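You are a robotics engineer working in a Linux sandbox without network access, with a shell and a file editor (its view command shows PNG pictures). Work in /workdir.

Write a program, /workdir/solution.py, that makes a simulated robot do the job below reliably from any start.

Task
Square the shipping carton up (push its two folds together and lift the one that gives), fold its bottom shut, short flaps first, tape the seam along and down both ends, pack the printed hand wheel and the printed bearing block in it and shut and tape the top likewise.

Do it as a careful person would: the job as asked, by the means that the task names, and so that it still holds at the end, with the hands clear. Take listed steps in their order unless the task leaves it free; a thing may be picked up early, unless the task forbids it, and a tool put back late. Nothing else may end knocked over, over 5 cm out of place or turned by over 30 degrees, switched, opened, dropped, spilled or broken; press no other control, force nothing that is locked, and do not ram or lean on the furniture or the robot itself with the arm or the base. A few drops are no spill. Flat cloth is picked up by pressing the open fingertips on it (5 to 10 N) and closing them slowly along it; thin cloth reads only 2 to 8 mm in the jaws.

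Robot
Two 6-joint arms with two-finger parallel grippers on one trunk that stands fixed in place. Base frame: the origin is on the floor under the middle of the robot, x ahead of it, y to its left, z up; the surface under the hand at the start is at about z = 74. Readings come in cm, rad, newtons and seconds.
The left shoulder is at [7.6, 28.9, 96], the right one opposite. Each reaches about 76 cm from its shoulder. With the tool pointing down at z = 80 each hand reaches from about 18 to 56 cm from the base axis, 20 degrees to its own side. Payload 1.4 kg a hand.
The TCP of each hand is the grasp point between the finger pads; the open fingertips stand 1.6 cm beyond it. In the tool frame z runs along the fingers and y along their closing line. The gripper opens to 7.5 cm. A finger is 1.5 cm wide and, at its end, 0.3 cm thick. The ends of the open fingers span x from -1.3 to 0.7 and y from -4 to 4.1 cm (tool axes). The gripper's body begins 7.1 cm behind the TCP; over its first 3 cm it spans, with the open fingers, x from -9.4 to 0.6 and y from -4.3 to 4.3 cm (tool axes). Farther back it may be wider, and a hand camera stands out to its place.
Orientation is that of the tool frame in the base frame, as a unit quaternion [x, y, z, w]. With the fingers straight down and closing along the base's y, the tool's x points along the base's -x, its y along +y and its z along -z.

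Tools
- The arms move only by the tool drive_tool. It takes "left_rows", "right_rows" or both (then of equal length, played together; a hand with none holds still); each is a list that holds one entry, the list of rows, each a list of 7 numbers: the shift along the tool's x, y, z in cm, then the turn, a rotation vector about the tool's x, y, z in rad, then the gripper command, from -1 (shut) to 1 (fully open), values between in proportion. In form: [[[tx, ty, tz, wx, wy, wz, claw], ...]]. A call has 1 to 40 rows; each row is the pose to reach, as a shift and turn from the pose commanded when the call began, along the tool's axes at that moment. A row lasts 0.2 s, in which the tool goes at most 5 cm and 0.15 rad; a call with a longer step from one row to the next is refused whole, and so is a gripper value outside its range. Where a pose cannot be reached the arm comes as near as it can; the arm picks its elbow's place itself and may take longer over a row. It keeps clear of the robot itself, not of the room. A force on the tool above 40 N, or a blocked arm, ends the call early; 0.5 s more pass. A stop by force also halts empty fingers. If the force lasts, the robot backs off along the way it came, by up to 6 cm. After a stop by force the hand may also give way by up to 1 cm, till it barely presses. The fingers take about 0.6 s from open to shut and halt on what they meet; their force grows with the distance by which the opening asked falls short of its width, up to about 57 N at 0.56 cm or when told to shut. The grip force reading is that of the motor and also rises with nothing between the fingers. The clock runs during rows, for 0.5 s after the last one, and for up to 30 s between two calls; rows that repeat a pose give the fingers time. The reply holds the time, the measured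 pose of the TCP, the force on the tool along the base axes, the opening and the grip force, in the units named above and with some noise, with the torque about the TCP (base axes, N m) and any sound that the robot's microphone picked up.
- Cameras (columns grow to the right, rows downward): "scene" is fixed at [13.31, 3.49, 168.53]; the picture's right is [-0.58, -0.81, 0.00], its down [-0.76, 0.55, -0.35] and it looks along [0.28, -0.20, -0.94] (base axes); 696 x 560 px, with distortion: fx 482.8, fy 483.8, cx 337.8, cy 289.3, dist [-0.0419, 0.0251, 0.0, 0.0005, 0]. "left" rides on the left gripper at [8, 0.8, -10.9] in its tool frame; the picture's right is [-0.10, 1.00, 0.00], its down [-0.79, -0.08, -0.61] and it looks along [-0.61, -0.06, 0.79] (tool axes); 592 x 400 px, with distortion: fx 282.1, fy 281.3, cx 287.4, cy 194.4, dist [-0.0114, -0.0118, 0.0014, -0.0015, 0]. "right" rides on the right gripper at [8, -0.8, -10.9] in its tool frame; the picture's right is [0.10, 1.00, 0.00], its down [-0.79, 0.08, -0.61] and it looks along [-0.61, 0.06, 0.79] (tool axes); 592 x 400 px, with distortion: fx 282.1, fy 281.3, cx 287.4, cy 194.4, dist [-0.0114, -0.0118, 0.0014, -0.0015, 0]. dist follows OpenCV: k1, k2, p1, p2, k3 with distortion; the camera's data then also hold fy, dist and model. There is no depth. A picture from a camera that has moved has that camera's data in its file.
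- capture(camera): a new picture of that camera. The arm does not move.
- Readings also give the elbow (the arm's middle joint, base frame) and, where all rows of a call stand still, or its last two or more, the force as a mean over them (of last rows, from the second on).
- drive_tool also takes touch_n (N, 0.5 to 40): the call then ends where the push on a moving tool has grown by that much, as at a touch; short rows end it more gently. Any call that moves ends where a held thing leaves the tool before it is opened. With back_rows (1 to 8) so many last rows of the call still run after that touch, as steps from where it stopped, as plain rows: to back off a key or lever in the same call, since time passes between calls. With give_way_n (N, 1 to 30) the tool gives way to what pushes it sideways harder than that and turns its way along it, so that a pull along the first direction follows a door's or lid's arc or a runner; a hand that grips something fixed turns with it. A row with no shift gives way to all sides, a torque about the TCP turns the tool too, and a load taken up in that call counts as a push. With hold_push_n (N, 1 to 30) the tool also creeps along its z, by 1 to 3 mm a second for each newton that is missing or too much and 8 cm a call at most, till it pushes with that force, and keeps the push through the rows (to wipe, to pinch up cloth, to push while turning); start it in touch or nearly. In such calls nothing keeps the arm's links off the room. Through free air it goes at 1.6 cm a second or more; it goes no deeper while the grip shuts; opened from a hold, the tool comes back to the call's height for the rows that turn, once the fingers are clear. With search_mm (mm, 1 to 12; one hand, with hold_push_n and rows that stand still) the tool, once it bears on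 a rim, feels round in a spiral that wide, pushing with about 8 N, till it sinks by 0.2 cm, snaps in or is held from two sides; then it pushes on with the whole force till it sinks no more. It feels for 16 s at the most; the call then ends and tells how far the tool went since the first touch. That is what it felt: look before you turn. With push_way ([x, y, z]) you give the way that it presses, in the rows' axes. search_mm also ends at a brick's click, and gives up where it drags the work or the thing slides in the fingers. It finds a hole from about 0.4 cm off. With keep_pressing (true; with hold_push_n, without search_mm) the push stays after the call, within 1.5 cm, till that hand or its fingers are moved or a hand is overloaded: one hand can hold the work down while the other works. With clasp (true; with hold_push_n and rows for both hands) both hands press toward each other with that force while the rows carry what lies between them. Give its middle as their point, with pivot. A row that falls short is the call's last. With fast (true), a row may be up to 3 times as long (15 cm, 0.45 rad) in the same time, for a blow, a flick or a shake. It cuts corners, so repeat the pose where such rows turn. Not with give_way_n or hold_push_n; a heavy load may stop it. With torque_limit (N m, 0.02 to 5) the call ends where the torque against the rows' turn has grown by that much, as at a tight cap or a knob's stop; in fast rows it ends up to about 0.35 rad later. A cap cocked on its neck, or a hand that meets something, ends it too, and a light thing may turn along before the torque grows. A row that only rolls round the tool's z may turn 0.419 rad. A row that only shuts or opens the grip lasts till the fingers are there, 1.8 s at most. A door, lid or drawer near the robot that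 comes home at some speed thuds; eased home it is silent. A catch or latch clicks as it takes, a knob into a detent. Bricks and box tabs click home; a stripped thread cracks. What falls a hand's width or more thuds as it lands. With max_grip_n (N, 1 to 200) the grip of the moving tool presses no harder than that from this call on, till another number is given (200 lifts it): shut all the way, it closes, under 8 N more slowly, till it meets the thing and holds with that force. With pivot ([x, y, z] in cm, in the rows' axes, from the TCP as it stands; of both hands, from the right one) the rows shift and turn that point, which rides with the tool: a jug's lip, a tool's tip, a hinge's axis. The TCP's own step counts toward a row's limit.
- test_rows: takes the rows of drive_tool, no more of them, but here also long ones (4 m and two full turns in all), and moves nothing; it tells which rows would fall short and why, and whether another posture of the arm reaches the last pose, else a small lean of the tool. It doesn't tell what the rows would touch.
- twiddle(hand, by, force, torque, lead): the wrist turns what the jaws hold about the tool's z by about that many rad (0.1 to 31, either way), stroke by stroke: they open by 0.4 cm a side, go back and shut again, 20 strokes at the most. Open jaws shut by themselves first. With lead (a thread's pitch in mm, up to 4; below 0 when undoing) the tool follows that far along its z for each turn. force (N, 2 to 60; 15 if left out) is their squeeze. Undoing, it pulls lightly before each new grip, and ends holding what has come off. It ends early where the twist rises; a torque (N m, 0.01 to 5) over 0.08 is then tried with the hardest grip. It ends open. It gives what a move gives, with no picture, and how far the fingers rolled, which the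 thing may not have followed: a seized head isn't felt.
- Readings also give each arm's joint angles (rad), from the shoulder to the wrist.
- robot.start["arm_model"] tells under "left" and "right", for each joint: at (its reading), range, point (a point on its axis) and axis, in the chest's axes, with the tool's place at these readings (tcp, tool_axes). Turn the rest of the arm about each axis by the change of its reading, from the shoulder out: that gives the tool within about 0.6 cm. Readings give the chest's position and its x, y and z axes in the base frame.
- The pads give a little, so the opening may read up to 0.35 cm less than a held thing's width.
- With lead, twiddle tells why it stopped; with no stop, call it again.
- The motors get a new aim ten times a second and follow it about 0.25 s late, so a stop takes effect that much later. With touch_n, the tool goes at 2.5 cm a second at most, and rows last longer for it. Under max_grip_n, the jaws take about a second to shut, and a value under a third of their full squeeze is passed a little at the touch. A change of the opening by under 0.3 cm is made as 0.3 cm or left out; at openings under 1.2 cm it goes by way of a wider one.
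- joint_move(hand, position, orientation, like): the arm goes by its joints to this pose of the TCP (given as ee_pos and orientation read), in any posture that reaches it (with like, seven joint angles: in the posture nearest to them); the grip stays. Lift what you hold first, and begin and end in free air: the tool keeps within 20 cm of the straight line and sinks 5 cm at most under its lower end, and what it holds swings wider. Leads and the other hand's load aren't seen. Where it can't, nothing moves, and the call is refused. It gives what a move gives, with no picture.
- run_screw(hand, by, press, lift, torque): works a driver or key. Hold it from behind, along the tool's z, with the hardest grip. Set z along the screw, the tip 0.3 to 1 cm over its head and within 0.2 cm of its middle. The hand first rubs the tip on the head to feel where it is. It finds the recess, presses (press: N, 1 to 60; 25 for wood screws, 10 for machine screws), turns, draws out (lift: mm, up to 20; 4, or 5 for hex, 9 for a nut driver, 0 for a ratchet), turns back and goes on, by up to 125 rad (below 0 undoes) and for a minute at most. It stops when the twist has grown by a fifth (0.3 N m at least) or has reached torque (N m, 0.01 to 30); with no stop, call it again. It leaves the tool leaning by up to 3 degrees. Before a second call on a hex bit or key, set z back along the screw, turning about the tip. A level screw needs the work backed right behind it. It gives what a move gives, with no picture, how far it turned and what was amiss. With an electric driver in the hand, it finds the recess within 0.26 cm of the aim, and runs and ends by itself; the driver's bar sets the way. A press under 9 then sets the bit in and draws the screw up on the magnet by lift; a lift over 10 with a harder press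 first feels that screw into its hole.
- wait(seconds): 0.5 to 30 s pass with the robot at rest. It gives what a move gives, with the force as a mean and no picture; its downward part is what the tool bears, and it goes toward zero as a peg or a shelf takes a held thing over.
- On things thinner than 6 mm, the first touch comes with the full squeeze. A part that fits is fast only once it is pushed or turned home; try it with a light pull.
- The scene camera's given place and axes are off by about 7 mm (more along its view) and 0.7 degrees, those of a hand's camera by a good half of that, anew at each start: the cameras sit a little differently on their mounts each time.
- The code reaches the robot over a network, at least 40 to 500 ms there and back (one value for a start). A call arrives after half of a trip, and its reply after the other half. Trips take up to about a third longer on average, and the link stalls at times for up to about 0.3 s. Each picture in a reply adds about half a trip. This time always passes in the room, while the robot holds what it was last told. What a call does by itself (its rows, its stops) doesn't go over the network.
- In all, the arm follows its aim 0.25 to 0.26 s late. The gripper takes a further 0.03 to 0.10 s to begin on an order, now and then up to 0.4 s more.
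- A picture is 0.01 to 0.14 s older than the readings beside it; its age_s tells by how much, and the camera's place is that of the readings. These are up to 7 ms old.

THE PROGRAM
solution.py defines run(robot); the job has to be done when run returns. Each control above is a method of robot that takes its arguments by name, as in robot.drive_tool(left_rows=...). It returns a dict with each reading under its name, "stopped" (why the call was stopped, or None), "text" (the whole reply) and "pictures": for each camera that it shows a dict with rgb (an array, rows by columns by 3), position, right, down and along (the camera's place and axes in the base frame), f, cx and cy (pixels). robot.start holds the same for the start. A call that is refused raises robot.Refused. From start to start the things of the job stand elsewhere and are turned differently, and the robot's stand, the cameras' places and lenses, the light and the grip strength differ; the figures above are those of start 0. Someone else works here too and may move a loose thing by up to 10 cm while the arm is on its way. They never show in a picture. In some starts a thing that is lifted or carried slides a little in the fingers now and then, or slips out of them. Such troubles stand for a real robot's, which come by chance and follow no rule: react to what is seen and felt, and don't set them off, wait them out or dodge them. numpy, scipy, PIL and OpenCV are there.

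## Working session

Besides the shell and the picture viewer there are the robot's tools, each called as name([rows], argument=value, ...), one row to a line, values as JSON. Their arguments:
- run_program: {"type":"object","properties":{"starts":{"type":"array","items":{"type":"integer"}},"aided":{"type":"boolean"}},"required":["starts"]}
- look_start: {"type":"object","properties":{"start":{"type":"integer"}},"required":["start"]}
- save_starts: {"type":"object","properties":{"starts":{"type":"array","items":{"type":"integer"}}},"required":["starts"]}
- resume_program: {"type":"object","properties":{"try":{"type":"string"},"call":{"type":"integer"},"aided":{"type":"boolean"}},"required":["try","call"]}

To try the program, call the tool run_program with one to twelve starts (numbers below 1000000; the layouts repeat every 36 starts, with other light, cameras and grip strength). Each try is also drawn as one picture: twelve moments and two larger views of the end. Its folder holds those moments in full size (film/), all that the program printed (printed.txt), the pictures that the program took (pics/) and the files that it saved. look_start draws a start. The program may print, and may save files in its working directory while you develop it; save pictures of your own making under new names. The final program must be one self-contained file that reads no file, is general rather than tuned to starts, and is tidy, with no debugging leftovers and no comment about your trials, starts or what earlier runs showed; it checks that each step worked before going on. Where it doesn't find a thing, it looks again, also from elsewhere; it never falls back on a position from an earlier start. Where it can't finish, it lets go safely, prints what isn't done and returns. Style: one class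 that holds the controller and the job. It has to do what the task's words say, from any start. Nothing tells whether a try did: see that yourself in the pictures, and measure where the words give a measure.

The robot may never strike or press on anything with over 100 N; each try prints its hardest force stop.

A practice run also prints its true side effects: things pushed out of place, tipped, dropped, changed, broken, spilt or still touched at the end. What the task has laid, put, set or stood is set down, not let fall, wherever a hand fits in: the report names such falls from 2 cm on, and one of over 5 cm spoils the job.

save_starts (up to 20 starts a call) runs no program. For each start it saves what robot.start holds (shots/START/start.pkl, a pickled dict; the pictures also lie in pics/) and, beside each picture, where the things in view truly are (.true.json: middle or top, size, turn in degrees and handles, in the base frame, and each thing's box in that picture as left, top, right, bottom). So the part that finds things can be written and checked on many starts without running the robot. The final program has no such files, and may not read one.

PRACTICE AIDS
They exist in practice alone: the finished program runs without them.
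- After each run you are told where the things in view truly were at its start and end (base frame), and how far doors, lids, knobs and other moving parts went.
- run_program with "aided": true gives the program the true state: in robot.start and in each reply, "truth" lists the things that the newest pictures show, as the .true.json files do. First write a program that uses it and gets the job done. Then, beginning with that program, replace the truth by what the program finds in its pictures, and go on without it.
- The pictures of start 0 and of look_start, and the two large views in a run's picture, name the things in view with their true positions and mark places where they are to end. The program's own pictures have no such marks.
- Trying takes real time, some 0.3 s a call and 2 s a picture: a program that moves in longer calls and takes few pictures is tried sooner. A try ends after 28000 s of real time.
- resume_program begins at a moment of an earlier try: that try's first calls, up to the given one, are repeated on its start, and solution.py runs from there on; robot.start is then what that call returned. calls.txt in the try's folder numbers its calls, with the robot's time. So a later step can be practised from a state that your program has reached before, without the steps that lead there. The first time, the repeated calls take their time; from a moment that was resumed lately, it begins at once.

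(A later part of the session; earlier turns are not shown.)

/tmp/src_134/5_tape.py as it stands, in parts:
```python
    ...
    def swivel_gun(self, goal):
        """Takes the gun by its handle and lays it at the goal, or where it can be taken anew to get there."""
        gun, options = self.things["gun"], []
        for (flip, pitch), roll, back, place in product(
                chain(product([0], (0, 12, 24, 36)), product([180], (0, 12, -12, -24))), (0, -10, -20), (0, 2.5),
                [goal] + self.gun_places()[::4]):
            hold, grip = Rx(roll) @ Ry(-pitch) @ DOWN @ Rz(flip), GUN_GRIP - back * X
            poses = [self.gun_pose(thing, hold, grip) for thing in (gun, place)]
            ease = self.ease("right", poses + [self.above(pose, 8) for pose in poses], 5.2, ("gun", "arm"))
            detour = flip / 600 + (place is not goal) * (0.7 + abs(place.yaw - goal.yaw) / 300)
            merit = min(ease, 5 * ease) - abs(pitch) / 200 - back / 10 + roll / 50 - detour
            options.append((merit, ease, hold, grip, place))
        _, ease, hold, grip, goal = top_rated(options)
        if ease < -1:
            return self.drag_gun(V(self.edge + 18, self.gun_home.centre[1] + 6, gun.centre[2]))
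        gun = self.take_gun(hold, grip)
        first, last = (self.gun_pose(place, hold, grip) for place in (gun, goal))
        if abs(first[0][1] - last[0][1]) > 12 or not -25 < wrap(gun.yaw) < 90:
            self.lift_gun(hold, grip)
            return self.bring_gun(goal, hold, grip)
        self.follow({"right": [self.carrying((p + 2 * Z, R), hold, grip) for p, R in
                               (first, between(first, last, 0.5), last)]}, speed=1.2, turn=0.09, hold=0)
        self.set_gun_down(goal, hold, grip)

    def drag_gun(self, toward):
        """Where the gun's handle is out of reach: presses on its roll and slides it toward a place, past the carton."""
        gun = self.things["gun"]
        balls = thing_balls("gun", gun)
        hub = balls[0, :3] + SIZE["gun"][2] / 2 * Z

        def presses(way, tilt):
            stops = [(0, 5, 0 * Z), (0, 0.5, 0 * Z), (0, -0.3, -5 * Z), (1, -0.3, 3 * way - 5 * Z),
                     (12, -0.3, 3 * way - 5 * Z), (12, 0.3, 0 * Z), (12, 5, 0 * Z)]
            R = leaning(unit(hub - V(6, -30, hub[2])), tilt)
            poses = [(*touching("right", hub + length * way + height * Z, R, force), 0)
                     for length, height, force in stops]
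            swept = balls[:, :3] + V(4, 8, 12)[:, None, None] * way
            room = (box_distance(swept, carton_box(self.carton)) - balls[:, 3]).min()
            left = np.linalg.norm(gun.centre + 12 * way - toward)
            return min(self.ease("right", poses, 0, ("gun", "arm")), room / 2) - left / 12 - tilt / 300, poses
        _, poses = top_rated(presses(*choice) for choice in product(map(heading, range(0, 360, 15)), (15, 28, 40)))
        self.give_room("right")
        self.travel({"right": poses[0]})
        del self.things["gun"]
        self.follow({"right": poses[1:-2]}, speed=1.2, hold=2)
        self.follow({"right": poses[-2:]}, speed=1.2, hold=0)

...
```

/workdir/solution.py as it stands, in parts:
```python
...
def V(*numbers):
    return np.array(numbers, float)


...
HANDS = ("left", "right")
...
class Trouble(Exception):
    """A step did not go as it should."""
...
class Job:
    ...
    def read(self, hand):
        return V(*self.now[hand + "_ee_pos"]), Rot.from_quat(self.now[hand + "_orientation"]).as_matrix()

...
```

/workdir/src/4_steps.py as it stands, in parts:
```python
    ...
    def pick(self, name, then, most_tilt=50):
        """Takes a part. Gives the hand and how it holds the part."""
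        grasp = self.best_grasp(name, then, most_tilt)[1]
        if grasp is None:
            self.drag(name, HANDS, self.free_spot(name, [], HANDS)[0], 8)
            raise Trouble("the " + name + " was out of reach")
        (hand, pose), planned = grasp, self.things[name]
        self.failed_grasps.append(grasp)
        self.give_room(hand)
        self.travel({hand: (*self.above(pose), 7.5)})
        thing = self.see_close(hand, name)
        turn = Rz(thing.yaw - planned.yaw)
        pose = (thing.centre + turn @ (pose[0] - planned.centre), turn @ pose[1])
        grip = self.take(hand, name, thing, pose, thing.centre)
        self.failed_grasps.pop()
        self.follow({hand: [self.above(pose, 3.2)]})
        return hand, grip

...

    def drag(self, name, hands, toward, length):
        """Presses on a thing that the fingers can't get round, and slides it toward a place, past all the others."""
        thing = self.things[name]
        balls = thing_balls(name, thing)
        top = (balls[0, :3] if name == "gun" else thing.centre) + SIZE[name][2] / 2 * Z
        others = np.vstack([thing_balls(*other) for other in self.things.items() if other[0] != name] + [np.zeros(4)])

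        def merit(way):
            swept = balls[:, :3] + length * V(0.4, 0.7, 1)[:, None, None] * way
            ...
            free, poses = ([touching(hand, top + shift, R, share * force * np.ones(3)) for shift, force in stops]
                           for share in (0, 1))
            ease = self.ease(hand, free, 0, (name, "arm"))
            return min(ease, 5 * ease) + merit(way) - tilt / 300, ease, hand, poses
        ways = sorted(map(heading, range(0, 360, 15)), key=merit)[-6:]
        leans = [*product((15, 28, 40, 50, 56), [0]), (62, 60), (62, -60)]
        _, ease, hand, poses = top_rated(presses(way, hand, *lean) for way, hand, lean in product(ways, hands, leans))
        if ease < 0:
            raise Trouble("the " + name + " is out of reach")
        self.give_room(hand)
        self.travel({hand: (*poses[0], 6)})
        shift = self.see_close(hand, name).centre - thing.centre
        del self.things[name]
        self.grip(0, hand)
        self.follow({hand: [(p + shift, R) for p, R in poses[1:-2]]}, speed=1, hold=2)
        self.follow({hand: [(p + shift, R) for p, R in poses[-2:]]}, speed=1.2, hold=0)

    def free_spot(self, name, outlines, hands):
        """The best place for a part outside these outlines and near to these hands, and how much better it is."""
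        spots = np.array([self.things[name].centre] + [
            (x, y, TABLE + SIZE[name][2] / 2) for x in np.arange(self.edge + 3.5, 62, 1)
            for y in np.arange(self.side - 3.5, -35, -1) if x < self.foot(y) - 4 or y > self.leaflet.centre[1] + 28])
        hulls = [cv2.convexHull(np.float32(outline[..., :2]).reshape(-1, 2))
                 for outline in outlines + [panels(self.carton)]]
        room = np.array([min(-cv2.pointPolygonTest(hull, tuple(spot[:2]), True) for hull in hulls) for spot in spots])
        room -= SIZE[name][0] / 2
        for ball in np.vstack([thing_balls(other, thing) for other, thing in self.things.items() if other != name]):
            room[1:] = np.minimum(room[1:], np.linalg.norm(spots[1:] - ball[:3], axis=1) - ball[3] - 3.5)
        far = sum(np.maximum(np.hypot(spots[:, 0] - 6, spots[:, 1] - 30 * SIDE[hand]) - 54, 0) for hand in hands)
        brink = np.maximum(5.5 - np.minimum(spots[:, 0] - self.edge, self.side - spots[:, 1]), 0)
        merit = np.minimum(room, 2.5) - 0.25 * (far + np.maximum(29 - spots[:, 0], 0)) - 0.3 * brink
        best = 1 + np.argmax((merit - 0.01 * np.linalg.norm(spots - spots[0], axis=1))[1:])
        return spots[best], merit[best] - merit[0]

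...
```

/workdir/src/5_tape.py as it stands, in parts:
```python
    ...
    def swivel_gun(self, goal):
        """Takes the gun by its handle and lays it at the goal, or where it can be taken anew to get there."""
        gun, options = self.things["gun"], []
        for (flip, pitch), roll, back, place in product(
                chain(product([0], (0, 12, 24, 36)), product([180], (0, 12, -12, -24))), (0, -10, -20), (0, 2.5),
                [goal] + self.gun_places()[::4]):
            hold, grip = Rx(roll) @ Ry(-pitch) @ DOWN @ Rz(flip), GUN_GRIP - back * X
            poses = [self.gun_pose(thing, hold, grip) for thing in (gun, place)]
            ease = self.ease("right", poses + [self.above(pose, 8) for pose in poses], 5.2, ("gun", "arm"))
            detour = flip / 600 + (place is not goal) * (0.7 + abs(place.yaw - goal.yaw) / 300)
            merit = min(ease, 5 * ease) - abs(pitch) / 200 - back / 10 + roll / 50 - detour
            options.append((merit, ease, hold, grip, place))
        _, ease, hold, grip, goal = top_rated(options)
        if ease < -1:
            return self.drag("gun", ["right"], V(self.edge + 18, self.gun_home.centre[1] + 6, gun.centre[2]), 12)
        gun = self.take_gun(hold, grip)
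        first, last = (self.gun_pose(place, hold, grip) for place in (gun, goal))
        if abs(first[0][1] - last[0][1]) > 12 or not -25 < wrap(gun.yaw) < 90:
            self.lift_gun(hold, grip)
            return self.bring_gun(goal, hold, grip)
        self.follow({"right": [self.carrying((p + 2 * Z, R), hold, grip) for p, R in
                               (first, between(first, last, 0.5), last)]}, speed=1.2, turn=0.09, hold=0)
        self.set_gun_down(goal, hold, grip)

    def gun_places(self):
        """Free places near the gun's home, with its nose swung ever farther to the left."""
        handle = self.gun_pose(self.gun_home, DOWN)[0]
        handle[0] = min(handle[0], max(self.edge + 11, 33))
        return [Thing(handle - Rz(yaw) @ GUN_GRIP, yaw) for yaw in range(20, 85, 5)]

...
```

```bash
cd /workdir; python3 - <<'EOF'
s=open('src/4_steps.py').read()
a=s.index("    def drag(self, name, hands, toward, length):"); b=s.index("    def free_spot(self")
s=s[:a]+s[b:]
old='''            self.drag(name, HANDS, self.free_spot(name, [], HANDS)[0], 8)
            raise Trouble("the " + name + " was out of reach")
'''
assert old in s
s=s.replace(old,'''            raise Trouble("the " + name + " is out of reach")
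''')
open('src/4_steps.py','w').write(s)
t=open('src/5_tape.py').read(); o=open('/tmp/src_134/5_tape.py').read()
m=o[o.index("    def drag_gun(self, toward):"):o.index("    def gun_places(self):")]
old='''return self.drag("gun", ["right"], V(self.edge + 18, self.gun_home.centre[1] + 6, gun.centre[2]), 12)'''
assert old in t
t=t.replace(old,"return self.drag_gun(V(self.edge + 18, self.gun_home.centre[1] + 6, gun.centre[2]))")
t=t.replace("    def gun_places(self):",m+"    def gun_places(self):")
open('src/5_tape.py','w').write(t)
EOF
python3 dev/tidy.py; python3 dev/build.py final=1; diff /tmp/final_134.py solution.py; grep -n "\.drag(" solution.py; wc -l solution.py; python3 -c "import ast;ast.parse(open('/workdir/solution.py').read())"; cp solution.py /tmp/final_138.py; rm -rf /tmp/src_138; cp -r src /tmp/src_138
```

```text
602c602
<         self.tries, self.failed_grasps = Counter(), []
---
>         self.tries, self.failed_grasps, self.cleared = Counter(), [], False
1166c1166,1169
<         self.follow({hand: [(*self.above(pose, 4), 7.5), pose]}, speed=1.5)
---
>         p, R = pose
>         short = (thing.centre - p - R @ TIP)[:2] @ R[:2, 2]
>         sink = np.clip(2.5 * short, 0, 0.9)  # a part is low at its rim, so there the fingers rest on the table
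>         self.follow({hand: [(*self.above(pose, 4), 7.5), (p - sink * Z, R)]}, speed=1.5)
1214c1217
<     def clear_away(self, outlines):
---
>     def clear_away(self, outlines, least_gain=1.3):
1218c1221
<             if gain > 1.3:
---
>             if gain > least_gain:
1251c1254,1255
<         direct, spot = self.best_grasp(name, then, 33)[0], self.free_spot(name, [], HANDS)[0]
---
>         place = self.pack_place()
>         direct, spot = self.best_grasp(name, then, 33)[0], self.free_spot(name, [self.outline(place, 0)], HANDS)[0]
1253a1258,1262
>             if not self.stands_at(place, 0, 2):
>                 return self.turn(place, 0)
>         elif direct <= 0 and box_distance(self.things[name].centre, carton_box(self.carton)) < 9:  # no room for a hand
>             aside = self.rim() + 6 * unit((self.rim() - self.things[name].centre) * V(1, 1, 0))
>             return self.turn(np.clip(aside, V(self.edge + 9, -22, 0), V(self.foot(aside[1]) - 13, self.side - 9, 0)), 0)
1318a1328,1331
>     @staticmethod
>     def outline(place, yaw, shear=90):
>         return panels(resting(place, Rz(yaw) @ BOTTOM_UP, shear, (0, 0, 0, 0)))
> 
1324c1337,1344
<         return [panels(resting(at, Rz(turn) @ BOTTOM_UP, shear, (0, 0, 0, 0))) for at, turn, shear in states]
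---
>         return [self.outline(*state) for state in states]
> 
>     def make_room_to_tip(self):
>         """Once the carton stands there is room to lay the parts clear of all that it sweeps as it is tipped over."""
>         stand, yaw = self.stands[False]
>         self.clear_away(self.work_room() + [self.outline(stand - 4 * X, yaw / 2), self.outline(V(33, stand[1], 0), 0)],
>                         2)
>         self.cleared = True
2063a2084,2086
>         clear = "move the parts out of the carton's way"
>         if not self.cleared and self.tries[clear] < 3:
>             return clear, self.make_room_to_tip, 3
2067c2090
<                 return "pack the " + name, lambda: self.pack(name), 6
---
>                 return "pack the " + name, lambda: self.pack(name), 8
2161 solution.py
```

run_program(starts=[387,388,389,390,391,392,394,395,396,397,398,399])

```text
start 387: the program ran to its end; ended at 1297 s after 465 calls; force stops 0; side effects: none; picture: runs/138_start387/film.png
truly, at the start (base frame, cm): shipping carton middle [43.2, -5.5, 74.2], turned -90.0 degrees; printed hand wheel middle [33.0, 9.2, 75.5], turned 38.0 degrees; shipping carton inside top [39.0, -5.5, 81.8], turned -90.0 degrees; printed bearing block middle [57.3, 16.7, 75.7], turned 49.0 degrees; shipping carton back bottom flap middle [34.6, -20.5, 75.1], turned to 0.0 degrees (shut 90.0, open 0.0); shipping carton front bottom flap middle [34.6, -5.5, 74.2], turned to 0.0 degrees (shut 90.0, open 0.0); shipping carton left bottom flap middle [35.0, -2.5, 74.8], turned to 0.0 degrees (shut 90.0, open 0.0); shipping carton back wall middle [43.2, -20.5, 75.1], turned to 178.0 degrees (shut 90.0, open 0.0); shipping carton left wall middle [43.2, -2.5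, 74.8], turned to 2.0 degrees (shut 90.0, open 0.0); shipping carton back top flap middle [51.8, -20.5, 75.1], turned to 0.0 degrees (shut 90.0, open 0.0); shipping carton front top flap middle [51.8, -5.5, 74.2], turned to 0.0 degrees (shut 90.0, open 0.0); shipping carton left top flap middle [51.4, -2.5, 74.8], turned to 0.0 degrees (shut 90.0, open 0.0); red tape gun middle [46.6, -44.1, 76.9], turned 10.0 degrees
truly, at the end (base frame, cm): shipping carton middle [46.0, 6.6, 79.0], turned -14.0 degrees; printed hand wheel middle [39.7, -2.8, 76.2], turned 175.0 degrees; shipping carton inside top [44.2, -0.9, 74.8], turned -14.0 degrees; red tape gun middle [46.6, -44.4, 76.9], turned 10.0 degrees; stepper driver middle [41.5, -59.0, 75.1], turned 82.0 degrees; stepper driver middle [48.9, -59.0, 75.1], turned -5.0 degrees; stepper driver middle [37.7, -64.5, 75.1], turned -90.0 degrees; stepper driver middle [45.2, -64.5, 75.1], turned -98.0 degrees; stepper driver middle [52.7, -64.5, 75.1], turned 100.0 degrees; control unit middle [48.2, -81.0, 78.6], turned -90.0 degrees; shipping carton back wall middle [42.9, -8.5, 79.0], turned to 91.9 degrees (shut 90.0, open 0.0); shipping carton back top flap middle [43.8, -4.8, 83.8], turned to 90.4 degrees (shut 90.0, open 0.0); shipping carton back bottom flap middle [43.8, -4.8, 74.2], turned to 90.0 degrees (shut 90.0, open 0.0)
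truly, parts that move: shipping carton back bottom flap turns from 90 (shut) to 0 (open) degrees: 0 at the start, -6.8 to 90.6 on the way, 90 at the end; shipping carton front bottom flap turns from 90 (shut) to 0 (open) degrees: 0 at the start, -0.4 to 90.5 on the way, 90.1 at the end; shipping carton left bottom flap turns from 90 (shut) to 0 (open) degrees: 0 at the start, -0.1 to 158.6 on the way, 89.9 at the end; shipping carton back wall turns from 90 (shut) to 0 (open) degrees: 178 at the start, 45 to 178 on the way, 91.9 at the end; shipping carton left wall turns from 90 (shut) to 0 (open) degrees: 2 at the start, 2 to 135 on the way, 88.1 at the end; shipping carton back top flap turns from 90 (shut) to 0 (open) degrees: 0 at the start, -0.5 to 90.4 on the way, 90.4 at the end; shipping carton front top flap turns from 90 (shut) to 0 (open) degrees: 0 at the start, 0 to 90.5 on the way, 90.5 at the end; shipping carton left top flap turns from 90 (shut) to 0 (open) degrees: 0 at the start, -7 to 156.3 on the way, 95 at the end
Done: the carton is packed and taped.

start 388: the program ran to its end; ended at 1278 s after 455 calls; force stops 0; side effects: none; picture: runs/138_start388/film.png
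truly, at the start (base frame, cm): printed hand wheel middle [64.6, 7.9, 75.5], turned 178.0 degrees; shipping carton inside top [39.7, -8.8, 81.8], turned -70.0 degrees; printed bearing block middle [41.4, 10.1, 75.7], turned 141.0 degrees; shipping carton left bottom flap middle [34.9, -7.3, 74.8], turned to 0.0 degrees (shut 90.0, open 0.0); shipping carton front bottom flap middle [35.5, -10.2, 74.2], turned to 0.0 degrees (shut 90.0, open 0.0); shipping carton back bottom flap middle [40.5, -24.4, 75.1], turned to 0.0 degrees (shut 90.0, open 0.0); shipping carton left wall middle [42.6, -4.5, 74.8], turned to 2.0 degrees (shut 90.0, open 0.0); shipping carton back wall middle [48.7, -21.5, 75.1], turned to 178.0 degrees (shut 90.0, open 0.0); shipping carton left top flap middle [50.4, -1.7, 74.8], turned to 0.0 degrees (shut 90.0, open 0.0); shipping carton front top flap middle [51.8, -4.4, 74.2], turned to 0.0 degrees (shut 90.0, open 0.0); shipping carton back top flap middle [56.8, -18.6, 75.1], turned to 0.0 degrees (shut 90.0, open 0.0); red tape gun middle [47.0, -44.8, 76.9], turned -3.0 degrees
truly, at the end (base frame, cm): shipping carton middle [46.5, 5.6, 79.0], turned -14.0 degrees; printed hand wheel middle [40.8, -4.1, 76.2], turned -45.0 degrees; red tape gun middle [47.2, -45.2, 76.9], turned -3.0 degrees; stepper driver middle [41.5, -59.0, 75.1], turned 82.0 degrees; stepper driver middle [48.9, -59.0, 75.1], turned -5.0 degrees; stepper driver middle [37.7, -64.5, 75.1], turned -90.0 degrees; stepper driver middle [45.2, -64.5, 75.1], turned -98.0 degrees; stepper driver middle [52.7, -64.5, 75.1], turned 100.0 degrees; control unit middle [48.2, -81.0, 78.6], turned -90.0 degrees; fan mount middle [34.2, -81.0, 74.7], turned -90.0 degrees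; shipping carton back wall middle [43.1, -9.4, 79.0], turned to 91.4 degrees (shut 90.0, open 0.0); shipping carton back top flap middle [44.1, -5.7, 83.8], turned to 90.4 degrees (shut 90.0, open 0.0); shipping carton right top flap middle [51.5, -3.6, 83.2], turned to 93.1 degrees (shut 90.0, open 0.0)
truly, parts that move: shipping carton left bottom flap turns from 90 (shut) to 0 (open) degrees: 0 at the start, 0 to 158.8 on the way, 89.9 at the end; shipping carton front bottom flap turns from 90 (shut) to 0 (open) degrees: 0 at the start, -0.8 to 90.6 on the way, 90.1 at the end; shipping carton back bottom flap turns from 90 (shut) to 0 (open) degrees: 0 at the start, -6 to 90.6 on the way, 90 at the end; shipping carton left wall turns from 90 (shut) to 0 (open) degrees: 2 at the start, 2 to 135 on the way, 88.6 at the end; shipping carton back wall turns from 90 (shut) to 0 (open) degrees: 178 at the start, 45 to 178 on the way, 91.4 at the end; shipping carton left top flap turns from 90 (shut) to 0 (open) degrees: 0 at the start, -7.7 to 156.4 on the way, 95.1 at the end; shipping carton front top flap turns from 90 (shut) to 0 (open) degrees: 0 at the start, -0.7 to 90.6 on the way, 90.6 at the end; shipping carton back top flap turns from 90 (shut) to 0 (open) degrees: 0 at the start, -1 to 90.5 on the way, 90.4 at the end
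Done: the carton is packed and taped.

start 389: the program ran to its end; ended at 1208 s after 435 calls; force stops 0; side effects: none; picture: runs/138_start389/film.png
truly, at the start (base frame, cm): shipping carton middle [50.9, -6.0, 74.2], turned -104.0 degrees; printed hand wheel middle [31.8, 18.2, 75.5], turned -120.0 degrees; shipping carton inside top [46.8, -5.0, 81.8], turned -104.0 degrees; printed bearing block middle [42.9, 17.0, 75.7], turned 25.0 degrees; stepper driver middle [41.5, -59.0, 75.1], turned 82.0 degrees; stepper driver middle [37.7, -64.5, 75.1], turned -90.0 degrees; red tape gun middle [49.1, -43.0, 76.9], turned -1.0 degrees; stepper driver middle [48.9, -59.0, 75.1], turned -5.0 degrees; stepper driver middle [45.2, -64.5, 75.1], turned -98.0 degrees; shipping carton right bottom flap middle [38.5, -21.4, 74.4], turned to -0.0 degrees (shut 90.0, open 0.0); shipping carton back bottom flap middle [38.9, -18.4, 75.1], turned to 0.0 degrees (shut 90.0, open 0.0); shipping carton right wall middle [46.5, -23.5, 74.4], turned to 2.0 degrees (shut 90.0, open 0.0); shipping carton back wall middle [47.2, -20.5, 75.1], turned to 178.0 degrees (shut 90.0, open 0.0); stepper driver middle [52.7, -64.5, 75.1], turned 100.0 degrees; shipping carton right top flap middle [54.5, -25.5, 74.4], turned to -0.0 degrees (shut 90.0, open 0.0); shipping carton back top flap middle [55.6, -22.7, 75.1], turned to 0.0 degrees (shut 90.0, open 0.0)
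truly, at the end (base frame, cm): shipping carton middle [46.5, 6.6, 79.0], turned -14.0 degrees; printed hand wheel middle [40.7, -3.3, 76.2], turned 42.0 degrees; red tape gun middle [49.8, -42.9, 76.9], turned -1.0 degrees; stepper driver middle [41.5, -59.0, 75.1], turned 82.0 degrees; stepper driver middle [48.9, -59.0, 75.1], turned -5.0 degrees; stepper driver middle [45.2, -64.5, 75.1], turned -98.0 degrees; stepper driver middle [37.7, -64.5, 75.1], turned -90.0 degrees; stepper driver middle [52.7, -64.5, 75.1], turned 100.0 degrees; shipping carton back wall middle [43.1, -8.4, 79.0], turned to 91.2 degrees (shut 90.0, open 0.0); control unit middle [48.2, -81.0, 78.6], turned -90.0 degrees; fan mount middle [34.2, -81.0, 74.7], turned -90.0 degrees; shipping carton back top flap middle [44.0, -4.7, 83.8], turned to 90.5 degrees (shut 90.0, open 0.0); shipping carton back bottom flap middle [44.0, -4.7, 74.2], turned to 90.0 degrees (shut 90.0, open 0.0); shipping carton right top flap middle [51.4, -2.6, 83.2], turned to 93.0 degrees (shut 90.0, open 0.0); shipping carton right wall middle [55.1, -3.5, 79.0], turned to 88.8 degrees (shut 90.0, open 0.0)
truly, parts that move: shipping carton right bottom flap turns from 90 (shut) to 0 (open) degrees: -0 at the start, -1.8 to 158.8 on the way, 91.1 at the end; shipping carton back bottom flap turns from 90 (shut) to 0 (open) degrees: 0 at the start, -5.4 to 90.5 on the way, 90 at the end; shipping carton right wall turns from 90 (shut) to 0 (open) degrees: 2 at the start, 2 to 135 on the way, 88.8 at the end; shipping carton back wall turns from 90 (shut) to 0 (open) degrees: 178 at the start, 45 to 178 on the way, 91.2 at the end; shipping carton right top flap turns from 90 (shut) to 0 (open) degrees: -0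 at the start, -1.5 to 145.1 on the way, 93 at the end; shipping carton back top flap turns from 90 (shut) to 0 (open) degrees: 0 at the start, -1.2 to 90.5 on the way, 90.5 at the end; shipping carton left bottom flap turns from 90 (shut) to 0 (open) degrees: 0 at the start, 0 to 158.8 on the way, 89.9 at the end; shipping carton front bottom flap turns from 90 (shut) to 0 (open) degrees: 0 at the start, -0.7 to 90.7 on the way, 90.1 at the end
Done: the carton is packed and taped.

start 390: the program ran to its end; ended at 1234 s after 442 calls; force stops 0; side effects: none; picture: runs/138_start390/film.png
truly, at the start (base frame, cm): shipping carton middle [51.6, -14.7, 74.2], turned -103.0 degrees; printed hand wheel middle [47.4, 14.2, 75.5], turned 123.0 degrees; shipping carton inside top [47.5, -13.8, 81.8], turned -103.0 degrees; printed bearing block middle [41.1, 2.9, 75.7], turned 163.0 degrees; shipping carton back bottom flap middle [39.8, -27.4, 75.1], turned to 0.0 degrees (shut 90.0, open 0.0); shipping carton front bottom flap middle [43.2, -12.8, 74.2], turned to 0.0 degrees (shut 90.0, open 0.0); shipping carton left bottom flap middle [44.2, -9.9, 74.8], turned to 0.0 degrees (shut 90.0, open 0.0); shipping carton back wall middle [48.2, -29.3, 75.1], turned to 178.0 degrees (shut 90.0, open 0.0); shipping carton left wall middle [52.2, -11.8, 74.8], turned to 2.0 degrees (shut 90.0, open 0.0); shipping carton back top flap middle [56.6, -31.3, 75.1], turned to 0.0 degrees (shut 90.0, open 0.0); shipping carton front top flap middle [60.0, -16.6, 74.2], turned to 0.0 degrees (shut 90.0, open 0.0); shipping carton left top flap middle [60.3, -13.6, 74.8], turned to 0.0 degrees (shut 90.0, open 0.0)
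truly, at the end (base frame, cm): shipping carton middle [48.7, 8.1, 79.0], turned -15.0 degrees; printed hand wheel middle [42.3, -1.0, 76.2], turned -75.0 degrees; shipping carton inside top [46.7, 0.7, 74.8], turned -15.0 degrees; red tape gun middle [59.7, -50.6, 76.9], turned -3.0 degrees; stepper driver middle [53.9, -64.0, 75.1], turned -5.0 degrees; stepper driver middle [46.5, -64.0, 75.1], turned 82.0 degrees; stepper driver middle [50.2, -69.5, 75.1], turned -98.0 degrees; stepper driver middle [57.7, -69.5, 75.1], turned 100.0 degrees; stepper driver middle [42.7, -69.5, 75.1], turned -90.0 degrees; control unit middle [53.2, -86.0, 78.6], turned -90.0 degrees; fan mount middle [39.2, -86.0, 74.7], turned -90.0 degrees; control board leaflet middle [78.6, -86.0, 87.3], turned -90.0 degrees
truly, parts that move: shipping carton back bottom flap turns from 90 (shut) to 0 (open) degrees: 0 at the start, -5.4 to 90.5 on the way, 90 at the end; shipping carton front bottom flap turns from 90 (shut) to 0 (open) degrees: 0 at the start, -1 to 90.5 on the way, 90 at the end; shipping carton left bottom flap turns from 90 (shut) to 0 (open) degrees: 0 at the start, 0 to 157.9 on the way, 89.9 at the end; shipping carton back wall turns from 90 (shut) to 0 (open) degrees: 178 at the start, 45 to 178 on the way, 91.7 at the end; shipping carton left wall turns from 90 (shut) to 0 (open) degrees: 2 at the start, 2 to 135 on the way, 88.3 at the end; shipping carton back top flap turns from 90 (shut) to 0 (open) degrees: 0 at the start, -1.1 to 90.6 on the way, 90.5 at the end; shipping carton front top flap turns from 90 (shut) to 0 (open) degrees: 0 at the start, -0.2 to 90.6 on the way, 90.6 at the end; shipping carton left top flap turns from 90 (shut) to 0 (open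) degrees: 0 at the start, -6 to 153.1 on the way, 95.9 at the end
Done: the carton is packed and taped.

start 391: the program ran to its end; ended at 1233 s after 455 calls; force stops 0; side effects: none; picture: runs/138_start391/film.png
truly, at the start (base frame, cm): shipping carton middle [40.9, -7.0, 74.2], turned -98.0 degrees; printed hand wheel middle [30.1, 15.7, 75.5], turned 6.0 degrees; shipping carton inside top [36.7, -6.4, 81.8], turned -98.0 degrees; printed bearing block middle [48.1, 8.0, 75.7], turned 161.0 degrees; shipping carton back wall middle [38.9, -21.8, 75.1], turned to 178.0 degrees (shut 90.0, open 0.0); shipping carton back bottom flap middle [30.3, -20.7, 75.1], turned to 0.0 degrees (shut 90.0, open 0.0); shipping carton right wall middle [38.5, -24.8, 74.4], turned to 2.0 degrees (shut 90.0, open 0.0); shipping carton right bottom flap middle [30.3, -23.7, 74.4], turned to -0.0 degrees (shut 90.0, open 0.0); shipping carton back top flap middle [47.5, -23.0, 75.1], turned to 0.0 degrees (shut 90.0, open 0.0); shipping carton front bottom flap middle [32.3, -5.8, 74.2], turned to 0.0 degrees (shut 90.0, open 0.0); shipping carton right top flap middle [46.7, -25.9, 74.4], turned to -0.0 degrees (shut 90.0, open 0.0); shipping carton left wall middle [41.3, -4.0, 74.8], turned to 2.0 degrees (shut 90.0, open 0.0); shipping carton left bottom flap middle [33.1, -2.9, 74.8], turned to 0.0 degrees (shut 90.0, open 0.0); shipping carton front top flap middle [49.5, -8.1, 74.2], turned to 0.0 degrees (shut 90.0, open 0.0); shipping carton left top flap middle [49.5, -5.1, 74.8], turned to 0.0 degrees (shut 90.0, open 0.0); red tape gun middle [41.6, -44.1, 76.9], turned 10.0 degrees
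truly, at the end (base frame, cm): shipping carton middle [41.7, -17.2, 79.0], turned 157.0 degrees; printed hand wheel middle [48.8, -8.7, 76.2], turned -17.0 degrees; fan mount middle [29.2, -81.0, 74.7], turned -90.0 degrees; stepper driver middle [32.7, -64.5, 75.1], turned -90.0 degrees; stepper driver middle [36.5, -59.0, 75.1], turned 82.0 degrees; stepper driver middle [40.2, -64.5, 75.1], turned -98.0 degrees; control unit middle [43.2, -81.0, 78.6], turned -90.0 degrees; stepper driver middle [47.7, -64.5, 75.1], turned 100.0 degrees; red tape gun middle [41.7, -44.3, 76.9], turned 11.0 degrees
truly, parts that move: shipping carton back wall turns from 90 (shut) to 0 (open) degrees: 178 at the start, 45 to 178 on the way, 92 at the end; shipping carton back bottom flap turns from 90 (shut) to 0 (open) degrees: 0 at the start, -6.1 to 90.5 on the way, 90 at the end; shipping carton right wall turns from 90 (shut) to 0 (open) degrees: 2 at the start, 2 to 135 on the way, 88 at the end; shipping carton right bottom flap turns from 90 (shut) to 0 (open) degrees: -0 at the start, -1.6 to 158.5 on the way, 90.7 at the end; shipping carton back top flap turns from 90 (shut) to 0 (open) degrees: 0 at the start, -1 to 90.4 on the way, 90.4 at the end; shipping carton front bottom flap turns from 90 (shut) to 0 (open) degrees: 0 at the start, -1 to 90.5 on the way, 90 at the end; shipping carton right top flap turns from 90 (shut) to 0 (open) degrees: -0 at the start, -1.5 to 144 on the way, 92.3 at the end; shipping carton left wall turns from 90 (shut) to 0 (open) degrees: 2 at the start, 2 to 135 on the way, 88 at the end
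Done: the carton is packed and taped.

start 392: the program ran to its end; ended at 1263 s after 460 calls; force stops 0; side effects: none; picture: runs/138_start392/film.png
truly, at the start (base frame, cm): shipping carton middle [50.5, -11.6, 74.2], turned -97.0 degrees; printed hand wheel middle [37.0, 5.3, 75.5], turned -48.0 degrees; shipping carton inside top [46.3, -11.1, 81.8], turned -97.0 degrees; printed bearing block middle [57.7, 7.7, 75.7], turned -157.0 degrees; shipping carton back bottom flap middle [40.0, -25.4, 75.1], turned to 0.0 degrees (shut 90.0, open 0.0); shipping carton front bottom flap middle [41.9, -10.5, 74.2], turned to 0.0 degrees (shut 90.0, open 0.0); shipping carton left bottom flap middle [42.7, -7.6, 74.8], turned to 0.0 degrees (shut 90.0, open 0.0); shipping carton back wall middle [48.6, -26.5, 75.1], turned to 178.0 degrees (shut 90.0, open 0.0); shipping carton left wall middle [50.9, -8.6, 74.8], turned to 2.0 degrees (shut 90.0, open 0.0); shipping carton back top flap middle [57.1, -27.6, 75.1], turned to 0.0 degrees (shut 90.0, open 0.0); shipping carton front top flap middle [59.0, -12.7, 74.2], turned to 0.0 degrees (shut 90.0, open 0.0); shipping carton left top flap middle [59.0, -9.7, 74.8], turned to 0.0 degrees (shut 90.0, open 0.0)
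truly, at the end (base frame, cm): shipping carton middle [46.6, 6.9, 79.0], turned -13.0 degrees; printed hand wheel middle [41.0, -3.0, 76.2], turned 76.0 degrees; red tape gun middle [45.5, -50.7, 76.9], turned -12.0 degrees; stepper driver middle [41.5, -64.0, 75.1], turned 82.0 degrees; stepper driver middle [48.9, -64.0, 75.1], turned -5.0 degrees; stepper driver middle [37.7, -69.5, 75.1], turned -90.0 degrees; stepper driver middle [45.2, -69.5, 75.1], turned -98.0 degrees; stepper driver middle [52.7, -69.5, 75.1], turned 100.0 degrees; fan mount middle [34.2, -86.0, 74.7], turned -90.0 degrees; control unit middle [48.2, -86.0, 78.6], turned -90.0 degrees; shipping carton back wall middle [43.6, -8.2, 79.0], turned to 92.0 degrees (shut 90.0, open 0.0)
truly, parts that move: shipping carton back bottom flap turns from 90 (shut) to 0 (open) degrees: 0 at the start, -8.1 to 90.5 on the way, 90 at the end; shipping carton front bottom flap turns from 90 (shut) to 0 (open) degrees: 0 at the start, -0.6 to 90.5 on the way, 90 at the end; shipping carton left bottom flap turns from 90 (shut) to 0 (open) degrees: 0 at the start, 0 to 158.3 on the way, 89.7 at the end; shipping carton back wall turns from 90 (shut) to 0 (open) degrees: 178 at the start, 45 to 178 on the way, 92 at the end; shipping carton left wall turns from 90 (shut) to 0 (open) degrees: 2 at the start, 2 to 135 on the way, 88 at the end; shipping carton back top flap turns from 90 (shut) to 0 (open) degrees: 0 at the start, -0.9 to 90.6 on the way, 90.5 at the end; shipping carton front top flap turns from 90 (shut) to 0 (open) degrees: 0 at the start, -0.5 to 90.5 on the way, 90.5 at the end; shipping carton left top flap turns from 90 (shut) to 0 (open) degrees: 0 at the start, -6.5 to 154.4 on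 the way, 95.3 at the end
Done: the carton is packed and taped.

start 394: the program ran to its end; ended at 1161 s after 446 calls; force stops 0; side effects: none; picture: runs/138_start394/film.png
truly, at the start (base frame, cm): shipping carton middle [48.2, -20.5, 74.2], turned -90.0 degrees; printed hand wheel middle [37.2, 2.3, 75.5], turned 176.0 degrees; shipping carton inside top [44.0, -20.5, 81.8], turned -90.0 degrees; printed bearing block middle [55.1, -5.3, 75.7], turned -33.0 degrees; shipping carton front bottom flap middle [39.6, -20.5, 74.2], turned to 0.0 degrees (shut 90.0, open 0.0); shipping carton left bottom flap middle [40.0, -17.5, 74.8], turned to 0.0 degrees (shut 90.0, open 0.0); shipping carton back bottom flap middle [39.6, -35.5, 75.1], turned to 0.0 degrees (shut 90.0, open 0.0); shipping carton left wall middle [48.2, -17.5, 74.8], turned to 2.0 degrees (shut 90.0, open 0.0); shipping carton back wall middle [48.2, -35.5, 75.1], turned to 178.0 degrees (shut 90.0, open 0.0); shipping carton left top flap middle [56.4, -17.5, 74.8], turned to 0.0 degrees (shut 90.0, open 0.0); shipping carton front top flap middle [56.8, -20.5, 74.2], turned to 0.0 degrees (shut 90.0, open 0.0); shipping carton back top flap middle [56.8, -35.5, 75.1], turned to 0.0 degrees (shut 90.0, open 0.0); red tape gun middle [51.6, -59.1, 76.9], turned 10.0 degrees
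truly, at the end (base frame, cm): shipping carton middle [49.2, 3.9, 79.0], turned -19.0 degrees; printed hand wheel middle [46.5, -5.7, 75.9], turned -64.0 degrees; shipping carton inside top [46.7, -3.3, 74.8], turned -19.0 degrees; printed bearing block middle [45.9, 1.0, 76.3], turned 158.0 degrees; red tape gun middle [51.4, -59.1, 76.9], turned 10.0 degrees; stepper driver middle [46.5, -74.0, 75.1], turned 82.0 degrees; stepper driver middle [53.9, -74.0, 75.1], turned -5.0 degrees; stepper driver middle [42.7, -79.5, 75.1], turned -90.0 degrees; stepper driver middle [50.2, -79.5, 75.1], turned -98.0 degrees; stepper driver middle [57.7, -79.5, 75.1], turned 100.0 degrees; control unit middle [53.2, -96.0, 78.6], turned -90.0 degrees
truly, parts that move: shipping carton front bottom flap turns from 90 (shut) to 0 (open) degrees: 0 at the start, -0.5 to 90.6 on the way, 90 at the end; shipping carton left bottom flap turns from 90 (shut) to 0 (open) degrees: 0 at the start, 0 to 158.5 on the way, 89.7 at the end; shipping carton back bottom flap turns from 90 (shut) to 0 (open) degrees: 0 at the start, -6 to 90.6 on the way, 90 at the end; shipping carton left wall turns from 90 (shut) to 0 (open) degrees: 2 at the start, 2 to 135 on the way, 89.2 at the end; shipping carton back wall turns from 90 (shut) to 0 (open) degrees: 178 at the start, 45 to 178 on the way, 90.8 at the end; shipping carton left top flap turns from 90 (shut) to 0 (open) degrees: 0 at the start, -6.8 to 155.9 on the way, 95.3 at the end; shipping carton front top flap turns from 90 (shut) to 0 (open) degrees: 0 at the start, 0 to 90.6 on the way, 90.6 at the end; shipping carton back top flap turns from 90 (shut) to 0 (open) degrees: 0 at the start, -1 to 90.5 on the way, 90.4 at the end
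Done: the carton is packed and taped.

start 395: the program ran to its end; ended at 1274 s after 443 calls; force stops 0; side effects: none; picture: runs/138_start395/film.png
truly, at the start (base frame, cm): shipping carton middle [43.7, -18.2, 74.2], turned -65.0 degrees; printed hand wheel middle [49.7, 3.3, 75.5], turned 33.0 degrees; shipping carton inside top [39.9, -20.0, 81.8], turned -65.0 degrees; printed bearing block middle [42.8, 2.0, 75.7], turned 86.0 degrees; shipping carton left bottom flap middle [34.9, -19.0, 74.8], turned to 0.0 degrees (shut 90.0, open 0.0); shipping carton front bottom flap middle [35.9, -21.9, 74.2], turned to 0.0 degrees (shut 90.0, open 0.0); shipping carton left wall middle [42.4, -15.5, 74.8], turned to 2.0 degrees (shut 90.0, open 0.0); shipping carton back bottom flap middle [42.2, -35.5, 75.1], turned to 0.0 degrees (shut 90.0, open 0.0); shipping carton back wall middle [50.0, -31.8, 75.1], turned to 178.0 degrees (shut 90.0, open 0.0); shipping carton left top flap middle [49.9, -12.0, 74.8], turned to 0.0 degrees (shut 90.0, open 0.0); shipping carton front top flap middle [51.5, -14.6, 74.2], turned to 0.0 degrees (shut 90.0, open 0.0); shipping carton back top flap middle [57.9, -28.1, 75.1], turned to 0.0 degrees (shut 90.0, open 0.0)
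truly, at the end (base frame, cm): shipping carton middle [49.3, 8.9, 79.0], turned -15.0 degrees; printed hand wheel middle [44.6, -1.6, 76.1], turned 83.0 degrees; red tape gun middle [60.6, -54.5, 76.9], turned 3.0 degrees; stepper driver middle [53.9, -69.0, 75.1], turned -5.0 degrees; stepper driver middle [46.5, -69.0, 75.1], turned 82.0 degrees; stepper driver middle [50.2, -74.5, 75.1], turned -98.0 degrees; stepper driver middle [57.7, -74.5, 75.1], turned 100.0 degrees; control unit middle [53.2, -91.0, 78.6], turned -90.0 degrees; control board leaflet middle [78.6, -91.0, 87.3], turned -90.0 degrees
truly, parts that move: shipping carton left bottom flap turns from 90 (shut) to 0 (open) degrees: 0 at the start, -0.2 to 156.5 on the way, 89.9 at the end; shipping carton front bottom flap turns from 90 (shut) to 0 (open) degrees: 0 at the start, -0.3 to 90.5 on the way, 90 at the end; shipping carton left wall turns from 90 (shut) to 0 (open) degrees: 2 at the start, 2 to 135 on the way, 88.8 at the end; shipping carton back bottom flap turns from 90 (shut) to 0 (open) degrees: 0 at the start, -6.7 to 90.6 on the way, 90 at the end; shipping carton back wall turns from 90 (shut) to 0 (open) degrees: 178 at the start, 45 to 178 on the way, 91.2 at the end; shipping carton left top flap turns from 90 (shut) to 0 (open) degrees: 0 at the start, -7 to 156 on the way, 98.2 at the end; shipping carton front top flap turns from 90 (shut) to 0 (open) degrees: 0 at the start, -0.7 to 90.7 on the way, 90.7 at the end; shipping carton back top flap turns from 90 (shut) to 0 (open) degrees: 0 at the start, -0.8 to 90.7 on the way, 90.6 at the end
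Done: the carton is packed and taped.

start 396: the program ran to its end; ended at 1357 s after 484 calls; force stops 0; side effects: none; picture: runs/138_start396/film.png
truly, at the start (base frame, cm): shipping carton middle [37.8, -14.4, 74.2], turned -90.0 degrees; printed hand wheel middle [34.2, 3.4, 75.5], turned -122.0 degrees; shipping carton inside top [33.6, -14.3, 81.8], turned -90.0 degrees; printed bearing block middle [45.7, 2.8, 75.7], turned -108.0 degrees; shipping carton front bottom flap middle [29.2, -14.3, 74.2], turned to 0.0 degrees (shut 90.0, open 0.0); shipping carton left bottom flap middle [29.6, -11.3, 74.8], turned to 0.0 degrees (shut 90.0, open 0.0); shipping carton back bottom flap middle [29.1, -29.3, 75.1], turned to 0.0 degrees (shut 90.0, open 0.0); shipping carton left wall middle [37.8, -11.3, 74.8], turned to 2.0 degrees (shut 90.0, open 0.0); shipping carton back wall middle [37.7, -29.3, 75.1], turned to 178.0 degrees (shut 90.0, open 0.0); shipping carton left top flap middle [46.0, -11.4, 74.8], turned to 0.0 degrees (shut 90.0, open 0.0); shipping carton front top flap middle [46.4, -14.4, 74.2], turned to 0.0 degrees (shut 90.0, open 0.0); shipping carton back top flap middle [46.4, -29.4, 75.1], turned to 0.0 degrees (shut 90.0, open 0.0)
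truly, at the end (base frame, cm): shipping carton middle [47.2, 6.8, 79.0], turned -12.0 degrees; printed hand wheel middle [41.0, -2.9, 76.2], turned 8.0 degrees; red tape gun middle [47.5, -57.0, 76.9], turned 1.0 degrees; stepper driver middle [41.5, -69.0, 75.1], turned 82.0 degrees; stepper driver middle [48.9, -69.0, 75.1], turned -5.0 degrees; stepper driver middle [37.7, -74.5, 75.1], turned -90.0 degrees; stepper driver middle [45.2, -74.5, 75.1], turned -98.0 degrees; stepper driver middle [52.7, -74.5, 75.1], turned 100.0 degrees; control unit middle [48.2, -91.0, 78.6], turned -90.0 degrees; fan mount middle [34.2, -91.0, 74.7], turned -90.0 degrees
truly, parts that move: shipping carton front bottom flap turns from 90 (shut) to 0 (open) degrees: 0 at the start, -0.3 to 90.6 on the way, 90 at the end; shipping carton left bottom flap turns from 90 (shut) to 0 (open) degrees: 0 at the start, -0.6 to 158.3 on the way, 89.8 at the end; shipping carton back bottom flap turns from 90 (shut) to 0 (open) degrees: 0 at the start, -5.9 to 90.6 on the way, 90 at the end; shipping carton left wall turns from 90 (shut) to 0 (open) degrees: 2 at the start, 2 to 135 on the way, 88.7 at the end; shipping carton back wall turns from 90 (shut) to 0 (open) degrees: 178 at the start, 45 to 178 on the way, 91.3 at the end; shipping carton left top flap turns from 90 (shut) to 0 (open) degrees: 0 at the start, -7.8 to 158.1 on the way, 98.7 at the end; shipping carton front top flap turns from 90 (shut) to 0 (open) degrees: 0 at the start, 0 to 90.7 on the way, 90.7 at the end; shipping carton back top flap turns from 90 (shut) to 0 (open) degrees: 0 at the start, -0.8 to 90.6 on the way, 90.5 at the end
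Done: the carton is packed and taped.

start 397: the program ran to its end; ended at 1242 s after 452 calls; force stops 0; side effects: none; picture: runs/138_start397/film.png
truly, at the start (base frame, cm): shipping carton middle [44.7, -16.2, 74.2], turned -99.0 degrees; printed hand wheel middle [37.1, 8.5, 75.5], turned 1.0 degrees; shipping carton inside top [40.6, -15.6, 81.8], turned -99.0 degrees; printed bearing block middle [39.1, 0.3, 75.7], turned 19.0 degrees; shipping carton back bottom flap middle [33.8, -29.7, 75.1], turned to 0.0 degrees (shut 90.0, open 0.0); shipping carton back wall middle [42.4, -31.0, 75.1], turned to 178.0 degrees (shut 90.0, open 0.0); shipping carton front bottom flap middle [36.2, -14.9, 74.2], turned to 0.0 degrees (shut 90.0, open 0.0); shipping carton left bottom flap middle [37.1, -12.0, 74.8], turned to 0.0 degrees (shut 90.0, open 0.0); shipping carton left wall middle [45.2, -13.3, 74.8], turned to 2.0 degrees (shut 90.0, open 0.0); shipping carton back top flap middle [50.9, -32.4, 75.1], turned to 0.0 degrees (shut 90.0, open 0.0); shipping carton front top flap middle [53.2, -17.6, 74.2], turned to 0.0 degrees (shut 90.0, open 0.0); shipping carton left top flap middle [53.3, -14.6, 74.8], turned to 0.0 degrees (shut 90.0, open 0.0); carton leaflet middle [68.3, -14.8, 87.3], turned -91.0 degrees; red tape gun middle [46.8, -55.9, 76.9], turned 6.0 degrees
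truly, at the end (base frame, cm): shipping carton middle [42.3, 2.2, 79.0], turned -17.0 degrees; printed hand wheel middle [35.6, -6.4, 76.2], turned 120.0 degrees; red tape gun middle [46.9, -56.3, 76.9], turned 7.0 degrees; stepper driver middle [41.5, -69.0, 75.1], turned 82.0 degrees; stepper driver middle [48.9, -69.0, 75.1], turned -5.0 degrees; stepper driver middle [37.7, -74.5, 75.1], turned -90.0 degrees; stepper driver middle [45.2, -74.5, 75.1], turned -98.0 degrees; stepper driver middle [52.7, -74.5, 75.1], turned 100.0 degrees; control unit middle [48.2, -91.0, 78.6], turned -90.0 degrees; fan mount middle [34.2, -91.0, 74.7], turned -90.0 degrees
truly, parts that move: shipping carton back bottom flap turns from 90 (shut) to 0 (open) degrees: 0 at the start, -4.8 to 90.5 on the way, 90 at the end; shipping carton back wall turns from 90 (shut) to 0 (open) degrees: 178 at the start, 45 to 178 on the way, 91 at the end; shipping carton front bottom flap turns from 90 (shut) to 0 (open) degrees: 0 at the start, -0.7 to 90.6 on the way, 90 at the end; shipping carton left bottom flap turns from 90 (shut) to 0 (open) degrees: 0 at the start, 0 to 159.3 on the way, 89.9 at the end; shipping carton left wall turns from 90 (shut) to 0 (open) degrees: 2 at the start, 2 to 135 on the way, 89 at the end; shipping carton back top flap turns from 90 (shut) to 0 (open) degrees: 0 at the start, -1.1 to 90.7 on the way, 90.7 at the end; shipping carton front top flap turns from 90 (shut) to 0 (open) degrees: 0 at the start, -0.1 to 90.6 on the way, 90.6 at the end; shipping carton left top flap turns from 90 (shut) to 0 (open) degrees: 0 at the start, -6.5 to 156.1 on the way, 94.9 at the end
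Done: the carton is packed and taped.

start 398: the program ran to its end; ended at 1381 s after 476 calls; force stops 0; side effects: none; picture: runs/138_start398/film.png
truly, at the start (base frame, cm): shipping carton middle [40.9, -0.9, 74.2], turned -79.0 degrees; printed hand wheel middle [60.6, 23.9, 75.5], turned 101.0 degrees; shipping carton inside top [36.7, -1.8, 81.8], turned -79.0 degrees; printed bearing block middle [36.4, 21.2, 75.7], turned 141.0 degrees; stepper driver middle [41.5, -54.0, 75.1], turned 82.0 degrees; red tape gun middle [44.3, -34.9, 76.9], turned 5.0 degrees; stepper driver middle [37.7, -59.5, 75.1], turned -90.0 degrees; shipping carton left wall middle [40.3, 2.0, 74.8], turned to 2.0 degrees (shut 90.0, open 0.0); shipping carton left top flap middle [48.3, 3.7, 74.8], turned to 0.0 degrees (shut 90.0, open 0.0); stepper driver middle [48.9, -54.0, 75.1], turned -5.0 degrees; stepper driver middle [45.2, -59.5, 75.1], turned -98.0 degrees; shipping carton left bottom flap middle [32.2, 0.4, 74.8], turned to 0.0 degrees (shut 90.0, open 0.0); shipping carton right bottom flap middle [36.3, -20.2, 74.4], turned to -0.0 degrees (shut 90.0, open 0.0); shipping carton back bottom flap middle [35.3, -17.3, 75.1], turned to 0.0 degrees (shut 90.0, open 0.0); shipping carton front top flap middle [49.3, 0.8, 74.2], turned to 0.0 degrees (shut 90.0, open 0.0); shipping carton front bottom flap middle [32.4, -2.6, 74.2], turned to 0.0 degrees (shut 90.0, open 0.0)
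truly, at the end (base frame, cm): shipping carton middle [37.0, -17.8, 79.0], turned 154.0 degrees; printed hand wheel middle [44.6, -10.9, 76.2], turned 123.0 degrees; shipping carton left top flap middle [46.3, -13.9, 83.1], turned to 94.6 degrees (shut 90.0, open 0.0); shipping carton front top flap middle [38.7, -14.3, 83.8], turned to 90.4 degrees (shut 90.0, open 0.0); shipping carton back top flap middle [41.6, -7.2, 83.8], turned to 90.5 degrees (shut 90.0, open 0.0); shipping carton left wall middle [49.8, -15.4, 79.0], turned to 88.0 degrees (shut 90.0, open 0.0); shipping carton right top flap middle [34.0, -7.7, 83.2], turned to 93.3 degrees (shut 90.0, open 0.0); shipping carton back wall middle [43.3, -3.7, 79.0], turned to 92.0 degrees (shut 90.0, open 0.0); shipping carton front bottom flap middle [38.7, -14.3, 74.2], turned to 90.0 degrees (shut 90.0, open 0.0); red tape gun middle [44.3, -35.6, 76.9], turned 5.0 degrees; shipping carton back bottom flap middle [41.6, -7.2, 74.2], turned to 90.0 degrees (shut 90.0, open 0.0); shipping carton right wall middle [30.6, -6.1, 79.0], turned to 88.0 degrees (shut 90.0, open 0.0); carton leaflet middle [67.1, -2.8, 87.3], turned -87.0 degrees; stepper driver middle [48.9, -54.0, 75.1], turned -5.0 degrees; stepper driver middle [41.5, -54.0, 75.1], turned 82.0 degrees
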